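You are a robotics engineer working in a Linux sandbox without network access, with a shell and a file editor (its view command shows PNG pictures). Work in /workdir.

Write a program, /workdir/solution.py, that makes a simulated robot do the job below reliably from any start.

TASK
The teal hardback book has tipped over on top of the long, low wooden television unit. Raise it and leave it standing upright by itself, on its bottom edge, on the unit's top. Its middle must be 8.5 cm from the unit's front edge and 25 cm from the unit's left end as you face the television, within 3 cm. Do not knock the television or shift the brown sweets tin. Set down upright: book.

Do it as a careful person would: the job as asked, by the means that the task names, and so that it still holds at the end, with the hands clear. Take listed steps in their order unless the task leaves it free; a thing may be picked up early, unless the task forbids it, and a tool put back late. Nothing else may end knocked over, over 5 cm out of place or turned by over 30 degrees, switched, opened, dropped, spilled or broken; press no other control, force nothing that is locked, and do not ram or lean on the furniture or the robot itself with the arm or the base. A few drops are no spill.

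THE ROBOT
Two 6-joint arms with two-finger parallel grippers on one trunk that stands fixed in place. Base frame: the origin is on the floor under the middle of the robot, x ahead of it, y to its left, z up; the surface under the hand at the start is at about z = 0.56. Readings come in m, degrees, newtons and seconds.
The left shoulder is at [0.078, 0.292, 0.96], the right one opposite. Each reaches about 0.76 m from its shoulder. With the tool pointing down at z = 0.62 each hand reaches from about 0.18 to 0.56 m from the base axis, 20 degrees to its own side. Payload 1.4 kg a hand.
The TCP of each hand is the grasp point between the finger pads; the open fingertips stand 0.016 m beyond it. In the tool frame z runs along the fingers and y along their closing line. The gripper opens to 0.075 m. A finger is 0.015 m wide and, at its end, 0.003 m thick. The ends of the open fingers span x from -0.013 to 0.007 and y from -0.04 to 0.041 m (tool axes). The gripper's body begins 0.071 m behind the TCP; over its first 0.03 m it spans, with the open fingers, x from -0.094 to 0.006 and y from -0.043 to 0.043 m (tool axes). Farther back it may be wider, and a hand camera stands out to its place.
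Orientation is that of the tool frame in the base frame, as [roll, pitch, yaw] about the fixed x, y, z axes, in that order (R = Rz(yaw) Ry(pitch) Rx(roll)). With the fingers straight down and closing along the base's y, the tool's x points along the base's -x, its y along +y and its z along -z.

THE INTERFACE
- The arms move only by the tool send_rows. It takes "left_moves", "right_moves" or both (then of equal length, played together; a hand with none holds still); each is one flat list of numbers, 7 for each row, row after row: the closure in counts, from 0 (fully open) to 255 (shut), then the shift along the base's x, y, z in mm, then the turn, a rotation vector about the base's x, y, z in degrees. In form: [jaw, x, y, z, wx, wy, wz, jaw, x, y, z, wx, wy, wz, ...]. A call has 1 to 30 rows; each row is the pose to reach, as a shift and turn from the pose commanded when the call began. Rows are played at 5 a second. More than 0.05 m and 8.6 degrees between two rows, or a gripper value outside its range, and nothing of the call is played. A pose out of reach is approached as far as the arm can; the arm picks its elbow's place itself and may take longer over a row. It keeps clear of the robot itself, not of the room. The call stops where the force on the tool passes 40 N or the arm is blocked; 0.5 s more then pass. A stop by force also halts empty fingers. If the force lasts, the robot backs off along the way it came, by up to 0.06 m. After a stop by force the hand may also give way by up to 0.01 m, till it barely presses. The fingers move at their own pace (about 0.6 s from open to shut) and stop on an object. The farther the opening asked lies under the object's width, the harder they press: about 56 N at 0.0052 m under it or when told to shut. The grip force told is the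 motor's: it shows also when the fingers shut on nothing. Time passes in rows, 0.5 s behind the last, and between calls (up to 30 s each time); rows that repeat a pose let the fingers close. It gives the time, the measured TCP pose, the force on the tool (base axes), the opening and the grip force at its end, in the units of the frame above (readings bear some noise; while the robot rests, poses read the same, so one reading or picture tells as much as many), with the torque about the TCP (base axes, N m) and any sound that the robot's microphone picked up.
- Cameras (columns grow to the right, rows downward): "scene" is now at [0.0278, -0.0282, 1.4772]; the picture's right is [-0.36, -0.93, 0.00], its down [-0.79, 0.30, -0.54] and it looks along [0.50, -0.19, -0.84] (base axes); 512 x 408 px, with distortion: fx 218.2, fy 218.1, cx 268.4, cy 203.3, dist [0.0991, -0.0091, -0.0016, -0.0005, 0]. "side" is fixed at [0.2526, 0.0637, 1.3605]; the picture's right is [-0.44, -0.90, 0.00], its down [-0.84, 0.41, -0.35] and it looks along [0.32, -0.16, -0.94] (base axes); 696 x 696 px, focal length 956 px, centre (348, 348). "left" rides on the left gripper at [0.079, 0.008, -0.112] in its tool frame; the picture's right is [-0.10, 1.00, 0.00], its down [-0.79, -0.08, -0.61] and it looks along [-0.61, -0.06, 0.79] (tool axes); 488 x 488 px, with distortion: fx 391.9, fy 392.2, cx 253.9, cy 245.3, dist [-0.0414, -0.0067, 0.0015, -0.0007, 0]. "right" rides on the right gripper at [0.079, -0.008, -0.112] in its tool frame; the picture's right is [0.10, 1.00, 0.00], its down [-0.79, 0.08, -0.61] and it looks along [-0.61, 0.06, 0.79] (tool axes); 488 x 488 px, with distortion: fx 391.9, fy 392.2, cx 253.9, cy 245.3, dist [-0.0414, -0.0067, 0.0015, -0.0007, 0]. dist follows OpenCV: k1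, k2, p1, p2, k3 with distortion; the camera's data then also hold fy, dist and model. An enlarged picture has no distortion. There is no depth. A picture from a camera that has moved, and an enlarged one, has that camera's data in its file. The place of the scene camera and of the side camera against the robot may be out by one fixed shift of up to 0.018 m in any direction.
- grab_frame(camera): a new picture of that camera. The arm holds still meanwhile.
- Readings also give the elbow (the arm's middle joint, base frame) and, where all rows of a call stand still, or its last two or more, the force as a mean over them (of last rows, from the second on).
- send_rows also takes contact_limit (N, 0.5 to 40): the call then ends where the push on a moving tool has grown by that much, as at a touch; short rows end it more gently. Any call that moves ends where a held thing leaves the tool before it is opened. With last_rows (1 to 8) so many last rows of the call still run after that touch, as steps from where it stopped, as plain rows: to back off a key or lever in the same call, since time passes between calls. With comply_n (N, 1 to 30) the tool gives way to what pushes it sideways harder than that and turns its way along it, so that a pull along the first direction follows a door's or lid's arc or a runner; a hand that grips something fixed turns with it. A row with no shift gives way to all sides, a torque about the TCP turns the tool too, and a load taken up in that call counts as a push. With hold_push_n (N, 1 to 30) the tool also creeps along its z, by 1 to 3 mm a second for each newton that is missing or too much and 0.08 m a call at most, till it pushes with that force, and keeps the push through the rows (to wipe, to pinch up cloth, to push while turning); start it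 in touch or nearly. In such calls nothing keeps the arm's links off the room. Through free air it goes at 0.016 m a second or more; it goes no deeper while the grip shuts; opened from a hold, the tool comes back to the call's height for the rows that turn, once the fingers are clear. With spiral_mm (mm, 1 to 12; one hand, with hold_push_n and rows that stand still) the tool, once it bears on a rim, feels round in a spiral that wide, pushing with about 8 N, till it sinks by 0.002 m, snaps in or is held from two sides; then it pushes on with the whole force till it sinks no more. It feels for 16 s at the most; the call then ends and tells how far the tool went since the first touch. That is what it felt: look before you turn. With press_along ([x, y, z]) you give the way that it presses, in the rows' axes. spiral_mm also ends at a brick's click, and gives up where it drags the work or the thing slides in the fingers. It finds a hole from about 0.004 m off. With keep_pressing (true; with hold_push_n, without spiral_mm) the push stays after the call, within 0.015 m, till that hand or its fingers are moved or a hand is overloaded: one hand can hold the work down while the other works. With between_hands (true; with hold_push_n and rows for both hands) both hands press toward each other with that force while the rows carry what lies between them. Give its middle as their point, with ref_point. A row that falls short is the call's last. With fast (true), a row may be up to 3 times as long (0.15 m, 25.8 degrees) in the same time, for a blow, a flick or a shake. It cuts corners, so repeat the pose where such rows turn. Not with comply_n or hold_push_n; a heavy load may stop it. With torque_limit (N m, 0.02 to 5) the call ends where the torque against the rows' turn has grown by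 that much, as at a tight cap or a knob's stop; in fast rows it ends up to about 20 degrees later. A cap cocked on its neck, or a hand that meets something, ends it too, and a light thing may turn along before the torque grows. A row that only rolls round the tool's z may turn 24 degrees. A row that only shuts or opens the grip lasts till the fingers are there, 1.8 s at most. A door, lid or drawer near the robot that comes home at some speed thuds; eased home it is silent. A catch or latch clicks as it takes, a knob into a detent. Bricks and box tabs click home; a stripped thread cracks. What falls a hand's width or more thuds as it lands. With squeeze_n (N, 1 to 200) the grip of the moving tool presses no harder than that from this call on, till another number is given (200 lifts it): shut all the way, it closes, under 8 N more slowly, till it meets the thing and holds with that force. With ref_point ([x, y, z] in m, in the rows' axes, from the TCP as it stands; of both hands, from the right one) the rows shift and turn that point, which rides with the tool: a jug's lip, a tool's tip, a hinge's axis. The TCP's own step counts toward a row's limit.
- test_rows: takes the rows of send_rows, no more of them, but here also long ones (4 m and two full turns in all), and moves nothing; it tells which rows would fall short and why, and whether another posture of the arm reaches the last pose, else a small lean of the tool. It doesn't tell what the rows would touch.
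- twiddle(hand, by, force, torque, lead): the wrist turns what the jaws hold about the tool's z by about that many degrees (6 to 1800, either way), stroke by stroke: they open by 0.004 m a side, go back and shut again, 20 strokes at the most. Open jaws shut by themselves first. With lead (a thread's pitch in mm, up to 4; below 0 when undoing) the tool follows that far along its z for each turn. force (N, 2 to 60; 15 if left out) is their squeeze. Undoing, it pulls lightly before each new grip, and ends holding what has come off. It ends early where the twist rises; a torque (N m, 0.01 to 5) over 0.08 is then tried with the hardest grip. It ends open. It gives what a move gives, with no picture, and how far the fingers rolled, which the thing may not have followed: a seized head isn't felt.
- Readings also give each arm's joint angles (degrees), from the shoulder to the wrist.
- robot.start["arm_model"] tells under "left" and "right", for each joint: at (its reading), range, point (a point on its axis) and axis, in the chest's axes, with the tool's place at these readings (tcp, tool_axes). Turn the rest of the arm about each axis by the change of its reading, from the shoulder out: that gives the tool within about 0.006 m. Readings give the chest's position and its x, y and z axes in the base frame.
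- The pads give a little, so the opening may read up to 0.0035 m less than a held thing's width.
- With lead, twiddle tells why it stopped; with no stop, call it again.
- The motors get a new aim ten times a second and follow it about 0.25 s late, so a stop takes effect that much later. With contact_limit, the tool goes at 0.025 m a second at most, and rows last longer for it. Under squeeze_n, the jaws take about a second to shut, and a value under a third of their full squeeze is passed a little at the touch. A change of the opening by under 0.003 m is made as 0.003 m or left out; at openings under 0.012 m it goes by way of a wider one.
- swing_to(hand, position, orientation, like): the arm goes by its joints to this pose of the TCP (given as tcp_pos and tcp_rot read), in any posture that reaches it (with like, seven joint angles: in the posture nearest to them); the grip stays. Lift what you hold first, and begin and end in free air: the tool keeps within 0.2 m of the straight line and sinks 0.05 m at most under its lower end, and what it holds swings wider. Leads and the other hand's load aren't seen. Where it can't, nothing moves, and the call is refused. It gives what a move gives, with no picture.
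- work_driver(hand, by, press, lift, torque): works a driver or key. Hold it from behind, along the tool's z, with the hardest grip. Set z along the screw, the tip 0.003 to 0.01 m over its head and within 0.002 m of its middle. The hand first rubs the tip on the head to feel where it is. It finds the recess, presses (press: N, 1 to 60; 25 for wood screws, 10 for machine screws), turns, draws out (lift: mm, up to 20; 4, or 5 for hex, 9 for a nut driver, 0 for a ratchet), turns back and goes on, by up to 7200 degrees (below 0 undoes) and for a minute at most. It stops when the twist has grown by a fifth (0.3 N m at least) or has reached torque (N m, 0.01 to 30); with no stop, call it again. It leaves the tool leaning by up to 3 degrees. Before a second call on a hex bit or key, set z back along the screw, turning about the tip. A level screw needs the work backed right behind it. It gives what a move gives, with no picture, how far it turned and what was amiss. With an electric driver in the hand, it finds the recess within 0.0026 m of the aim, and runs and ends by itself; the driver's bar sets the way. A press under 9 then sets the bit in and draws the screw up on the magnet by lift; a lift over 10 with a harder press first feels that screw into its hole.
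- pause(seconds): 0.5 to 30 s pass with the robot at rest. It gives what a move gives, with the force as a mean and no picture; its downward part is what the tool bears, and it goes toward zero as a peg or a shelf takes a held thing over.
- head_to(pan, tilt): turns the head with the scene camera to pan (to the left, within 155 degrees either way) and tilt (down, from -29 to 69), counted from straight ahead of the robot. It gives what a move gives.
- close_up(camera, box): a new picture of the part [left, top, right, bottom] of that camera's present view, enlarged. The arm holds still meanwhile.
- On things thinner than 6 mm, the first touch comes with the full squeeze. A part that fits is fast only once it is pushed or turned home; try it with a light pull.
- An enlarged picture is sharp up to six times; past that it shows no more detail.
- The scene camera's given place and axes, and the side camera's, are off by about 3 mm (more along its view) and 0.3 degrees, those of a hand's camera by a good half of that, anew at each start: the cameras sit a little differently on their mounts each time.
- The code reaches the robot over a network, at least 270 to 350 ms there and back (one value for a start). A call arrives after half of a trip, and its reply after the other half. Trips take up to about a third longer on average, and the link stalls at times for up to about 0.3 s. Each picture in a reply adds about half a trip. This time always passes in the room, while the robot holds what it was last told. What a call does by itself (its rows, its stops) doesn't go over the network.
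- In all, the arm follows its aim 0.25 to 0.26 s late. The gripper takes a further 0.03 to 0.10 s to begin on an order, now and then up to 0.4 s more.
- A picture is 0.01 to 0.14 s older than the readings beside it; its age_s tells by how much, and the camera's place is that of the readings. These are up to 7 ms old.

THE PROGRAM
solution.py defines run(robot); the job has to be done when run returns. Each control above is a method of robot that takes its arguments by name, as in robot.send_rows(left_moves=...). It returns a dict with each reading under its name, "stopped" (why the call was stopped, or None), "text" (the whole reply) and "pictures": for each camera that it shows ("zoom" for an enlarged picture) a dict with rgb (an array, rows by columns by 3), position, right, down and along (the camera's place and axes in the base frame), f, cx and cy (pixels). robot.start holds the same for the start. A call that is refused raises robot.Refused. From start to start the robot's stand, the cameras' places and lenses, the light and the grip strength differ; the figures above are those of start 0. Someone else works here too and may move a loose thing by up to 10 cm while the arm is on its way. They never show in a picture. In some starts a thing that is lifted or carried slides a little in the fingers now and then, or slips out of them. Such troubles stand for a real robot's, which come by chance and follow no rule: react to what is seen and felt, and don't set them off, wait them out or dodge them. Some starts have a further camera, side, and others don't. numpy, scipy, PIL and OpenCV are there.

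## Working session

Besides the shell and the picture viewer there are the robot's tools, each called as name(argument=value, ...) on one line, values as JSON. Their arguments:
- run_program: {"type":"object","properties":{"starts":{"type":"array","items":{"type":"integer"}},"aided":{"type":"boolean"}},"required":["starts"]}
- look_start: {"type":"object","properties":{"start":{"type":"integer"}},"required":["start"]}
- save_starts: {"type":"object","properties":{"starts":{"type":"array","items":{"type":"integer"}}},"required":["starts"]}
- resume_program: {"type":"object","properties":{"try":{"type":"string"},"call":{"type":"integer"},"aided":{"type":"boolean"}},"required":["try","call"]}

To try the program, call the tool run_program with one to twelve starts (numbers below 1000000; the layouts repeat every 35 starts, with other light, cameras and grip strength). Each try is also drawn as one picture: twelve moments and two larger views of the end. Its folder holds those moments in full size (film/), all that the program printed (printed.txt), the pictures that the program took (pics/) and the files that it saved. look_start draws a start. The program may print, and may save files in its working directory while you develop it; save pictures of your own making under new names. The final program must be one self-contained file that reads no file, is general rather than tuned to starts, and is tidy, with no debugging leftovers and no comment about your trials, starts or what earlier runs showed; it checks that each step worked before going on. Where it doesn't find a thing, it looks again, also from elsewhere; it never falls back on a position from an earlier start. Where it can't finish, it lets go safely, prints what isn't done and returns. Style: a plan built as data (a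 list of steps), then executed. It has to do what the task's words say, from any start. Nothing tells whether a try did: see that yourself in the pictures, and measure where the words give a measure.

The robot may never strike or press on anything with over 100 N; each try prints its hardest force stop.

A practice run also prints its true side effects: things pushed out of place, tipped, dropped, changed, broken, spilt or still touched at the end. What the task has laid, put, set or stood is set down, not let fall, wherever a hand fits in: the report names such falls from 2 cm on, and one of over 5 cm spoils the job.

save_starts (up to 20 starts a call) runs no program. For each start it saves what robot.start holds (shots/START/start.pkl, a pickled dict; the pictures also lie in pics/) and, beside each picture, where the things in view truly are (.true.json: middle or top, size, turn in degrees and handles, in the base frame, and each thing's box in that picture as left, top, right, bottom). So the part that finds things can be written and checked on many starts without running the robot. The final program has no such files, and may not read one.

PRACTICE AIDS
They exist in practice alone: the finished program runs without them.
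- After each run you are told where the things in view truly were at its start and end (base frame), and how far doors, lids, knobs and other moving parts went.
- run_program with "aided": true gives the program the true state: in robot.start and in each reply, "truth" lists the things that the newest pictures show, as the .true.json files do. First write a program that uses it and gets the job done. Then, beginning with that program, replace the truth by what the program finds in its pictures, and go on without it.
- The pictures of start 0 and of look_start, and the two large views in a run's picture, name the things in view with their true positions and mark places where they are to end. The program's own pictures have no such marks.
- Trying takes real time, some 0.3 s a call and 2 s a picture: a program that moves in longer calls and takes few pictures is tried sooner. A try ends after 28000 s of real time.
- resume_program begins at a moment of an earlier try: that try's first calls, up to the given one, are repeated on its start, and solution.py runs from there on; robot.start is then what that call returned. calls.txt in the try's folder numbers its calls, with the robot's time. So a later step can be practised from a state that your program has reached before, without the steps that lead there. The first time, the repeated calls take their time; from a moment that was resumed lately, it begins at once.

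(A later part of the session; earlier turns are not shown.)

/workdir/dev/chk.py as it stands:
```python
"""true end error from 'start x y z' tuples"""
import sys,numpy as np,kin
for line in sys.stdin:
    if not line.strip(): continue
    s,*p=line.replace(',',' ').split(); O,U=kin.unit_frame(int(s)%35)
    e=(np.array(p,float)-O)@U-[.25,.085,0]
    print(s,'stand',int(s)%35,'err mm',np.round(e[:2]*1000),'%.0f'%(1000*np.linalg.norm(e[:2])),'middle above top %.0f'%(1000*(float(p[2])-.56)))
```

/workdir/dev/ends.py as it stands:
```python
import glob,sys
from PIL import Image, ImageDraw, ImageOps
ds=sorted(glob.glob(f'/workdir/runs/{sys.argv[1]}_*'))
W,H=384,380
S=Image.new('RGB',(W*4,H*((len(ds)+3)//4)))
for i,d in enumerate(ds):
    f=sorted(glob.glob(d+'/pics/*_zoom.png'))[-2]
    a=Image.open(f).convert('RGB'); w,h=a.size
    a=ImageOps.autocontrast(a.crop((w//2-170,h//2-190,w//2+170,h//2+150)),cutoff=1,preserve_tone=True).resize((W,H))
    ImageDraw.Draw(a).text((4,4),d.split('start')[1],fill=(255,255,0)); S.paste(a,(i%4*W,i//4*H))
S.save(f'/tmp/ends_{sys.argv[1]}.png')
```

View /tmp/ends_048.png

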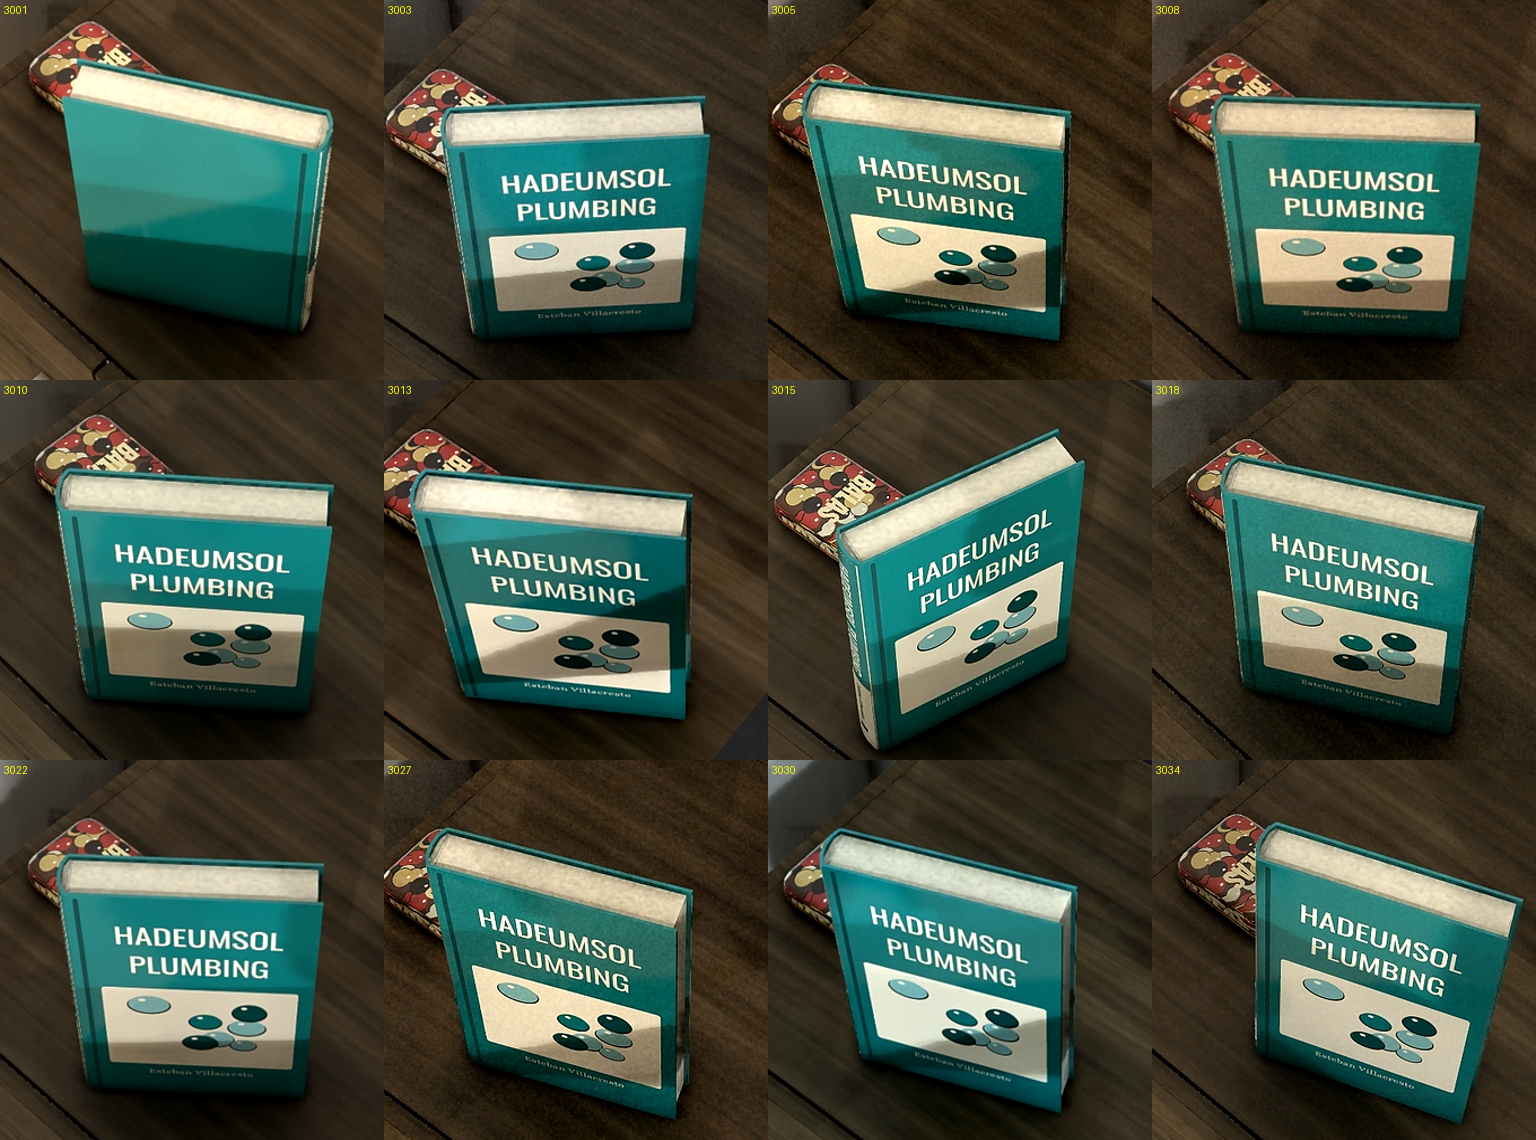

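run_program(starts=[4026,4027,4029,4031,4034,4036,4041,4043,4046,4048,4054,4057])

```text
start 4026: the program ran to its end; ended at 378 s after 137 calls; force stops 0; side effects: none; picture: runs/049_start4026/film.png
truly, at the start (base frame, m): book middle [0.594, 0.126, 0.6], turned 51.0 degrees; television middle [0.312, -0.4, 0.8], turned -129.0 degrees; sweets tin middle [0.681, 0.163, 0.577], turned 141.0 degrees
truly, at the end (base frame, m): book middle [0.522, 0.067, 0.677], turned 172.0 degrees
truly, parts that move: toy cupboard left door turns from 0 (shut) to 100 (open) degrees: 0 at the start, 0 to 0 on the way, 0 at the end; toy cupboard right door turns from 0 (shut) to 100 (open) degrees: 0 at the start, 0 to 0 on the way, 0 at the end
Could not look at the book from close by: the book is no longer where it was.
Could not draw the book over the front edge: the left arm was stopped in row 16 (left hand): the arm was blocked (hand on something outside); the commanded pose is now the measured one.
Could not draw the book over the front edge: the left arm was stopped in row 16 (left hand): the arm was blocked (hand on something outside); the commanded pose is now the measured one.
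The book stands upright, 0.3 cm from its place.

start 4027: the program ran to its end; ended at 135 s after 53 calls; force stops 0; side effects: none; picture: runs/049_start4027/film.png
truly, at the start (base frame, m): book middle [0.624, 0.006, 0.6], turned 41.0 degrees; television middle [0.254, -0.462, 0.8], turned -139.0 degrees; television plug middle [0.726, -0.319, 0.78], turned -139.0 degrees; television cord middle [0.573, -0.383, 0.592]; sweets tin middle [0.717, 0.028, 0.577], turned 131.0 degrees
truly, at the end (base frame, m): book middle [0.542, -0.036, 0.677], turned 170.0 degrees; television rack top top [0.623, 0.029, 0.56], turned -139.0 degrees
truly, parts that move: toy cupboard left door turns from 0 (shut) to 100 (open) degrees: 0 at the start, 0 to 0 on the way, 0 at the end; toy cupboard right door turns from 0 (shut) to 100 (open) degrees: 0 at the start, 0 to 0 on the way, 0 at the end
The book stands upright, 0.5 cm from its place.

start 4029: the program ran to its end; ended at 124 s after 46 calls; force stops 0; side effects: none; picture: runs/049_start4029/film.png
truly, at the start (base frame, m): book middle [0.607, 0.07, 0.6], turned 46.0 degrees; television middle [0.286, -0.434, 0.8], turned -133.0 degrees; television cord middle [0.595, -0.322, 0.592]; sweets tin middle [0.697, 0.1, 0.577], turned 137.0 degrees
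truly, at the end (base frame, m): book middle [0.536, 0.021, 0.677], turned 177.0 degrees; television rack top top [0.604, 0.092, 0.56], turned -133.0 degrees
truly, parts that move: toy cupboard left door turns from 0 (shut) to 100 (open) degrees: 0 at the start, 0 to 0 on the way, 0 at the end; toy cupboard right door turns from 0 (shut) to 100 (open) degrees: 0 at the start, 0 to 0 on the way, 0 at the end
The book stands upright, 0.2 cm from its place.

start 4031: the program ran to its end; ended at 130 s after 53 calls; force stops 0; side effects: none; picture: runs/049_start4031/film.png
truly, at the start (base frame, m): book middle [0.574, 0.104, 0.6], turned 51.0 degrees; television middle [0.299, -0.426, 0.8], turned -128.0 degrees; television cord middle [0.597, -0.288, 0.592]; sweets tin middle [0.661, 0.142, 0.577], turned 142.0 degrees
truly, at the end (base frame, m): book middle [0.511, 0.05, 0.677], turned 172.0 degrees; television rack top top [0.569, 0.125, 0.56], turned -128.0 degrees
truly, parts that move: toy cupboard left door turns from 0 (shut) to 100 (open) degrees: 0 at the start, 0 to 0 on the way, 0 at the end; toy cupboard right door turns from 0 (shut) to 100 (open) degrees: 0 at the start, 0 to 0 on the way, 0 at the end
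The book stands upright, 0.5 cm from its place.

start 4034: the program ran to its end; ended at 133 s after 51 calls; force stops 0; side effects: none; picture: runs/049_start4034/film.png
truly, at the start (base frame, m): book middle [0.597, 0.092, 0.6], turned 48.0 degrees; television middle [0.294, -0.422, 0.8], turned -131.0 degrees; sweets tin middle [0.686, 0.125, 0.577], turned 139.0 degrees; television cord middle [0.599, -0.301, 0.592]; television plug middle [0.741, -0.217, 0.78], turned -131.0 degrees
truly, at the end (base frame, m): book middle [0.526, 0.04, 0.677], turned 179.0 degrees; television rack top top [0.593, 0.114, 0.56], turned -131.0 degrees
truly, parts that move: toy cupboard left door turns from 0 (shut) to 100 (open) degrees: 0 at the start, 0 to 0 on the way, 0 at the end; toy cupboard right door turns from 0 (shut) to 100 (open) degrees: 0 at the start, 0 to 0 on the way, 0 at the end
The book stands upright, 0.2 cm from its place.

start 4036: the program ran to its end; ended at 139 s after 53 calls; force stops 0; side effects: none; picture: runs/049_start4036/film.png
truly, at the start (base frame, m): book middle [0.594, 0.114, 0.6], turned 51.0 degrees; television middle [0.31, -0.412, 0.8], turned -129.0 degrees; television cord middle [0.611, -0.278, 0.592]; television plug middle [0.75, -0.19, 0.78], turned -129.0 degrees; sweets tin middle [0.682, 0.15, 0.577], turned 141.0 degrees
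truly, at the end (base frame, m): book middle [0.531, 0.059, 0.677], turned 172.0 degrees; television rack top top [0.589, 0.135, 0.56], turned -129.0 degrees
truly, parts that move: toy cupboard left door turns from 0 (shut) to 100 (open) degrees: 0 at the start, 0 to 0 on the way, 0 at the end; toy cupboard right door turns from 0 (shut) to 100 (open) degrees: 0 at the start, 0 to 0 on the way, 0 at the end
The book stands upright, 0.7 cm from its place.

start 4041: the program ran to its end; ended at 147 s after 55 calls; force stops 0; side effects: none; picture: runs/049_start4041/film.png
truly, at the start (base frame, m): book middle [0.645, 0.06, 0.6], turned 48.0 degrees; television middle [0.335, -0.45, 0.8], turned -132.0 degrees; television cord middle [0.642, -0.333, 0.592]; television plug middle [0.785, -0.251, 0.78], turned -132.0 degrees
truly, at the end (base frame, m): book middle [0.565, 0.008, 0.677], turned 179.0 degrees; television rack top top [0.641, 0.082, 0.56], turned -132.0 degrees
truly, parts that move: toy cupboard left door turns from 0 (shut) to 100 (open) degrees: 0 at the start, 0 to 0 on the way, 0 at the end; toy cupboard right door turns from 0 (shut) to 100 (open) degrees: 0 at the start, 0 to 0 on the way, 0 at the end
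The book stands upright, 0.9 cm from its place.

start 4043: the program ran to its end; ended at 143 s after 55 calls; force stops 0; side effects: none; picture: runs/049_start4043/film.png
truly, at the start (base frame, m): book middle [0.629, -0.02, 0.6], turned 45.0 degrees; television cord middle [0.608, -0.412, 0.592]; television plug middle [0.755, -0.337, 0.78], turned -135.0 degrees; television middle [0.296, -0.516, 0.8], turned -135.0 degrees; sweets tin middle [0.719, 0.008, 0.577], turned 135.0 degrees
truly, at the end (base frame, m): book middle [0.549, -0.065, 0.677], turned 176.0 degrees; television rack top top [0.626, 0.002, 0.56], turned -135.0 degrees
truly, parts that move: toy cupboard left door turns from 0 (shut) to 100 (open) degrees: 0 at the start, 0 to 0 on the way, 0 at the end; toy cupboard right door turns from 0 (shut) to 100 (open) degrees: 0 at the start, 0 to 0 on the way, 0 at the end
The book stands upright, 0.7 cm from its place.

start 4046: the program ran to its end; ended at 347 s after 133 calls; force stops 0; side effects: none; picture: runs/049_start4046/film.png
truly, at the start (base frame, m): book middle [0.65, -0.01, 0.6], turned 39.0 degrees; television middle [0.265, -0.465, 0.8], turned -141.0 degrees; television cord middle [0.586, -0.397, 0.592]; sweets tin middle [0.744, 0.008, 0.577], turned 129.0 degrees
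truly, at the end (base frame, m): book middle [0.564, -0.048, 0.677], turned 170.0 degrees
truly, parts that move: toy cupboard left door turns from 0 (shut) to 100 (open) degrees: 0 at the start, 0 to 0 on the way, 0 at the end; toy cupboard right door turns from 0 (shut) to 100 (open) degrees: 0 at the start, 0 to 0 on the way, 0 at the end
Could not look at the book from close by: the book is no longer where it was.
The book stands upright, 0.9 cm from its place.

start 4048: the program ran to its end; ended at 136 s after 52 calls; force stops 0; side effects: none; picture: runs/049_start4048/film.png
truly, at the start (base frame, m): book middle [0.65, -0.022, 0.6], turned 39.0 degrees; television middle [0.266, -0.479, 0.8], turned -141.0 degrees; television cord middle [0.587, -0.41, 0.592]; television plug middle [0.742, -0.351, 0.78], turned -141.0 degrees
truly, at the end (base frame, m): book middle [0.571, -0.064, 0.677], turned 169.0 degrees
truly, parts that move: toy cupboard left door turns from 0 (shut) to 100 (open) degrees: 0 at the start, 0 to 0 on the way, 0 at the end; toy cupboard right door turns from 0 (shut) to 100 (open) degrees: 0 at the start, 0 to 0 on the way, 0 at the end
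The book stands upright, 0.3 cm from its place.

start 4054: the program ran to its end; ended at 157 s after 59 calls; force stops 0; side effects: none; picture: runs/049_start4054/film.png
truly, at the start (base frame, m): book middle [0.667, 0.008, 0.6], turned 42.0 degrees; television middle [0.307, -0.468, 0.8], turned -138.0 degrees; television cord middle [0.624, -0.382, 0.592]; television plug middle [0.775, -0.316, 0.78], turned -138.0 degrees; sweets tin middle [0.76, 0.031, 0.577], turned 132.0 degrees
truly, at the end (base frame, m): book middle [0.582, -0.031, 0.677], turned 172.0 degrees
truly, parts that move: toy cupboard left door turns from 0 (shut) to 100 (open) degrees: 0 at the start, 0 to 0 on the way, 0 at the end; toy cupboard right door turns from 0 (shut) to 100 (open) degrees: 0 at the start, 0 to 0 on the way, 0 at the end
The book stands upright, 1.1 cm from its place.

start 4057: the program ran to its end; ended at 152 s after 55 calls; force stops 0; side effects: none; picture: runs/049_start4057/film.png
truly, at the start (base frame, m): book middle [0.655, -0.018, 0.6], turned 39.0 degrees; television middle [0.272, -0.475, 0.8], turned -141.0 degrees; television plug middle [0.747, -0.346, 0.78], turned -141.0 degrees; television cord middle [0.593, -0.405, 0.592]; sweets tin middle [0.748, 0.001, 0.577], turned 129.0 degrees
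truly, at the end (base frame, m): book middle [0.571, -0.05, 0.677], turned 169.0 degrees
truly, parts that move: toy cupboard left door turns from 0 (shut) to 100 (open) degrees: 0 at the start, 0 to 0 on the way, 0 at the end; toy cupboard right door turns from 0 (shut) to 100 (open) degrees: 0 at the start, 0 to 0 on the way, 0 at the end
The book stands upright, 1.0 cm from its place.
```

```bash
cd /workdir/dev && python3 chk.py <<'EOF'
4026 0.522, 0.067, 0.677
4027 0.542, -0.036, 0.677
4029 0.536, 0.021, 0.677
4031 0.511, 0.05, 0.677
4034 0.526, 0.04, 0.677
4036 0.531, 0.059, 0.677
4041 0.565, 0.008, 0.677
4043 0.549, -0.065, 0.677
4046 0.564, -0.048, 0.677
4048 0.571, -0.064, 0.677
4054 0.582, -0.031, 0.677
4057 0.571, -0.05, 0.677
EOF
python3 ends.py 049; cmp ../solution.py final_048.py && cmp ../solution.py ../runs/049_start4057/solution.py && echo same
```

```text
4026 stand 1 err mm [ 4. -3.] 5 middle above top 117
4027 stand 2 err mm [ 3. -7.] 7 middle above top 117
4029 stand 4 err mm [-2. -2.] 2 middle above top 117
4031 stand 6 err mm [-4.  0.] 5 middle above top 117
4034 stand 9 err mm [ 0. -3.] 3 middle above top 117
4036 stand 11 err mm [-4.  1.] 4 middle above top 117
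4041 stand 16 err mm [ 6. -9.] 11 middle above top 117
4043 stand 18 err mm [ 2. -9.] 10 middle above top 117
4046 stand 21 err mm [ 5. -9.] 10 middle above top 117
4048 stand 23 err mm [ 2. -2.] 2 middle above top 117
4054 stand 29 err mm [  3. -13.] 13 middle above top 117
4057 stand 32 err mm [ -1. -13.] 13 middle above top 117
same
```

View /tmp/ends_049.png

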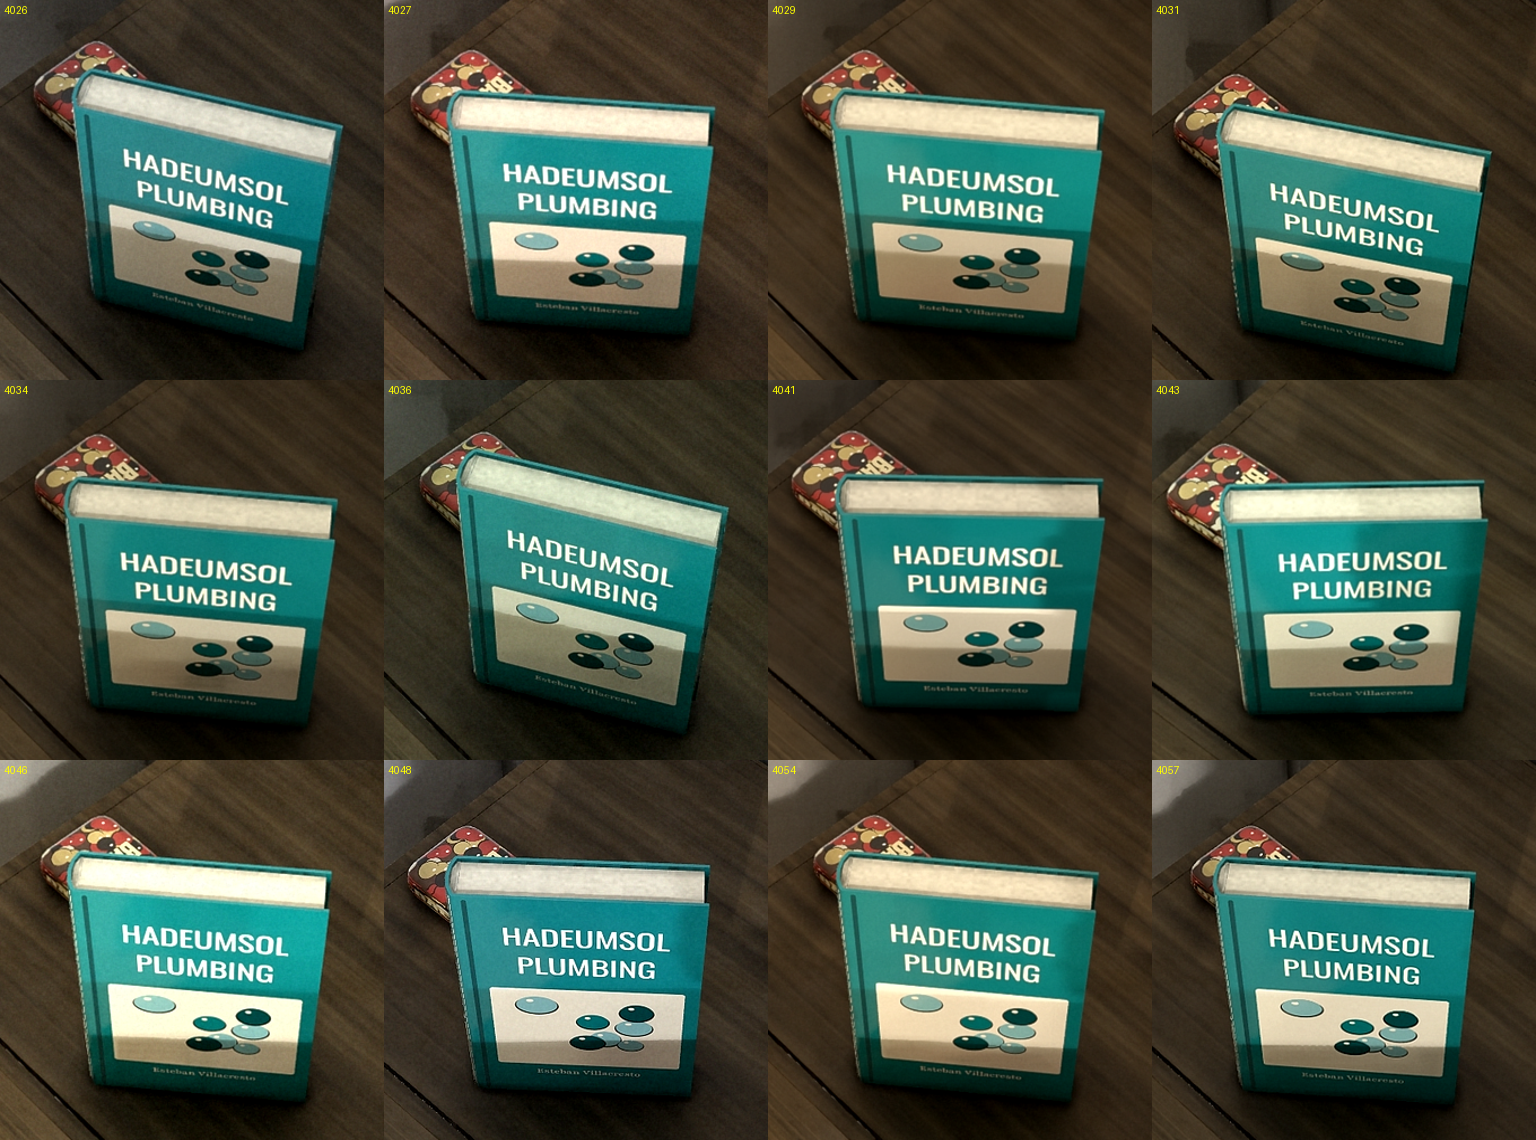

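View /workdir/runs/049_start4026/film.png

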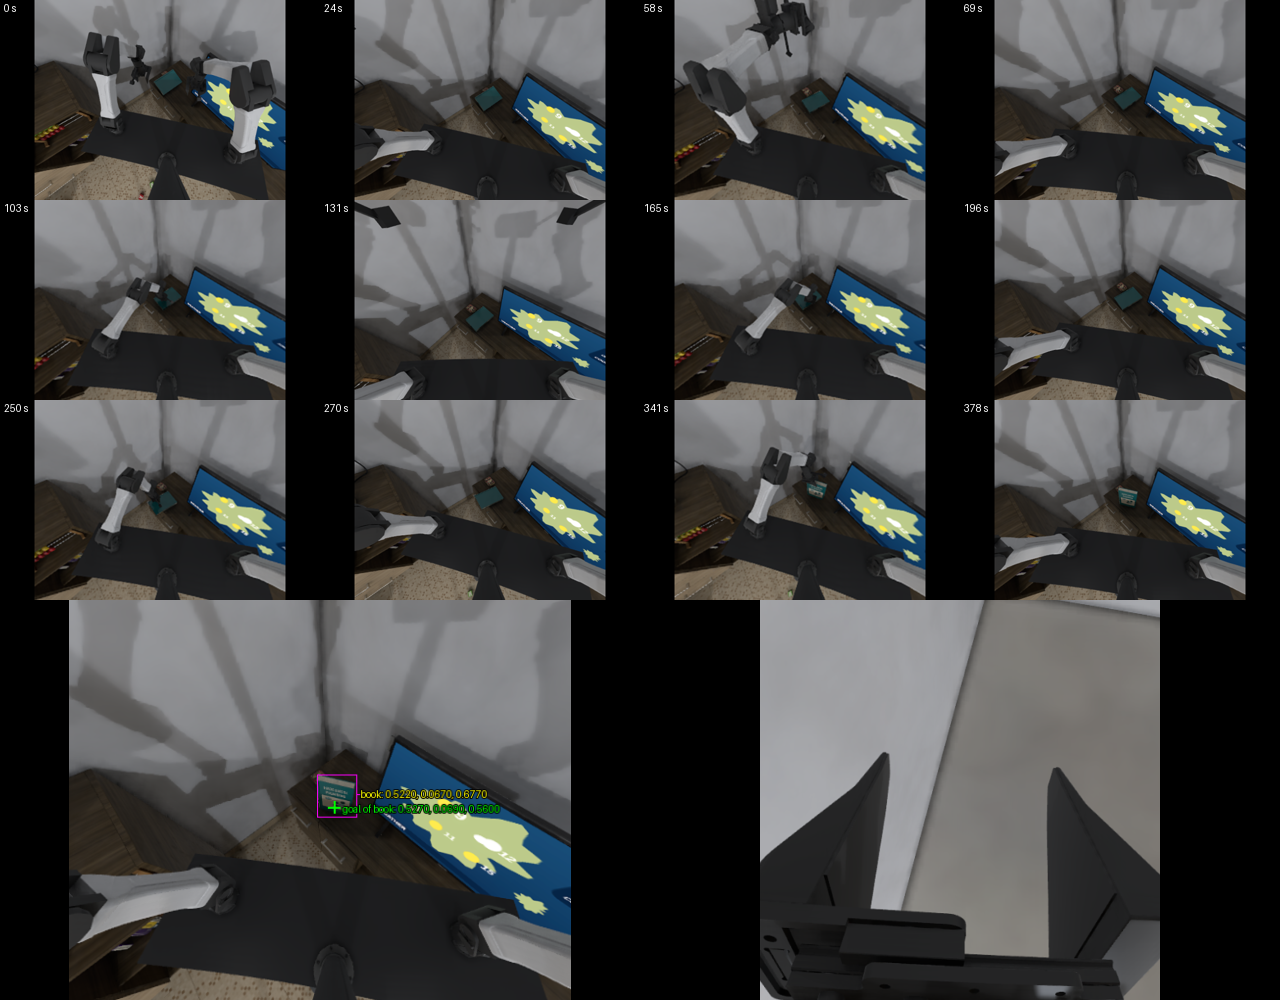

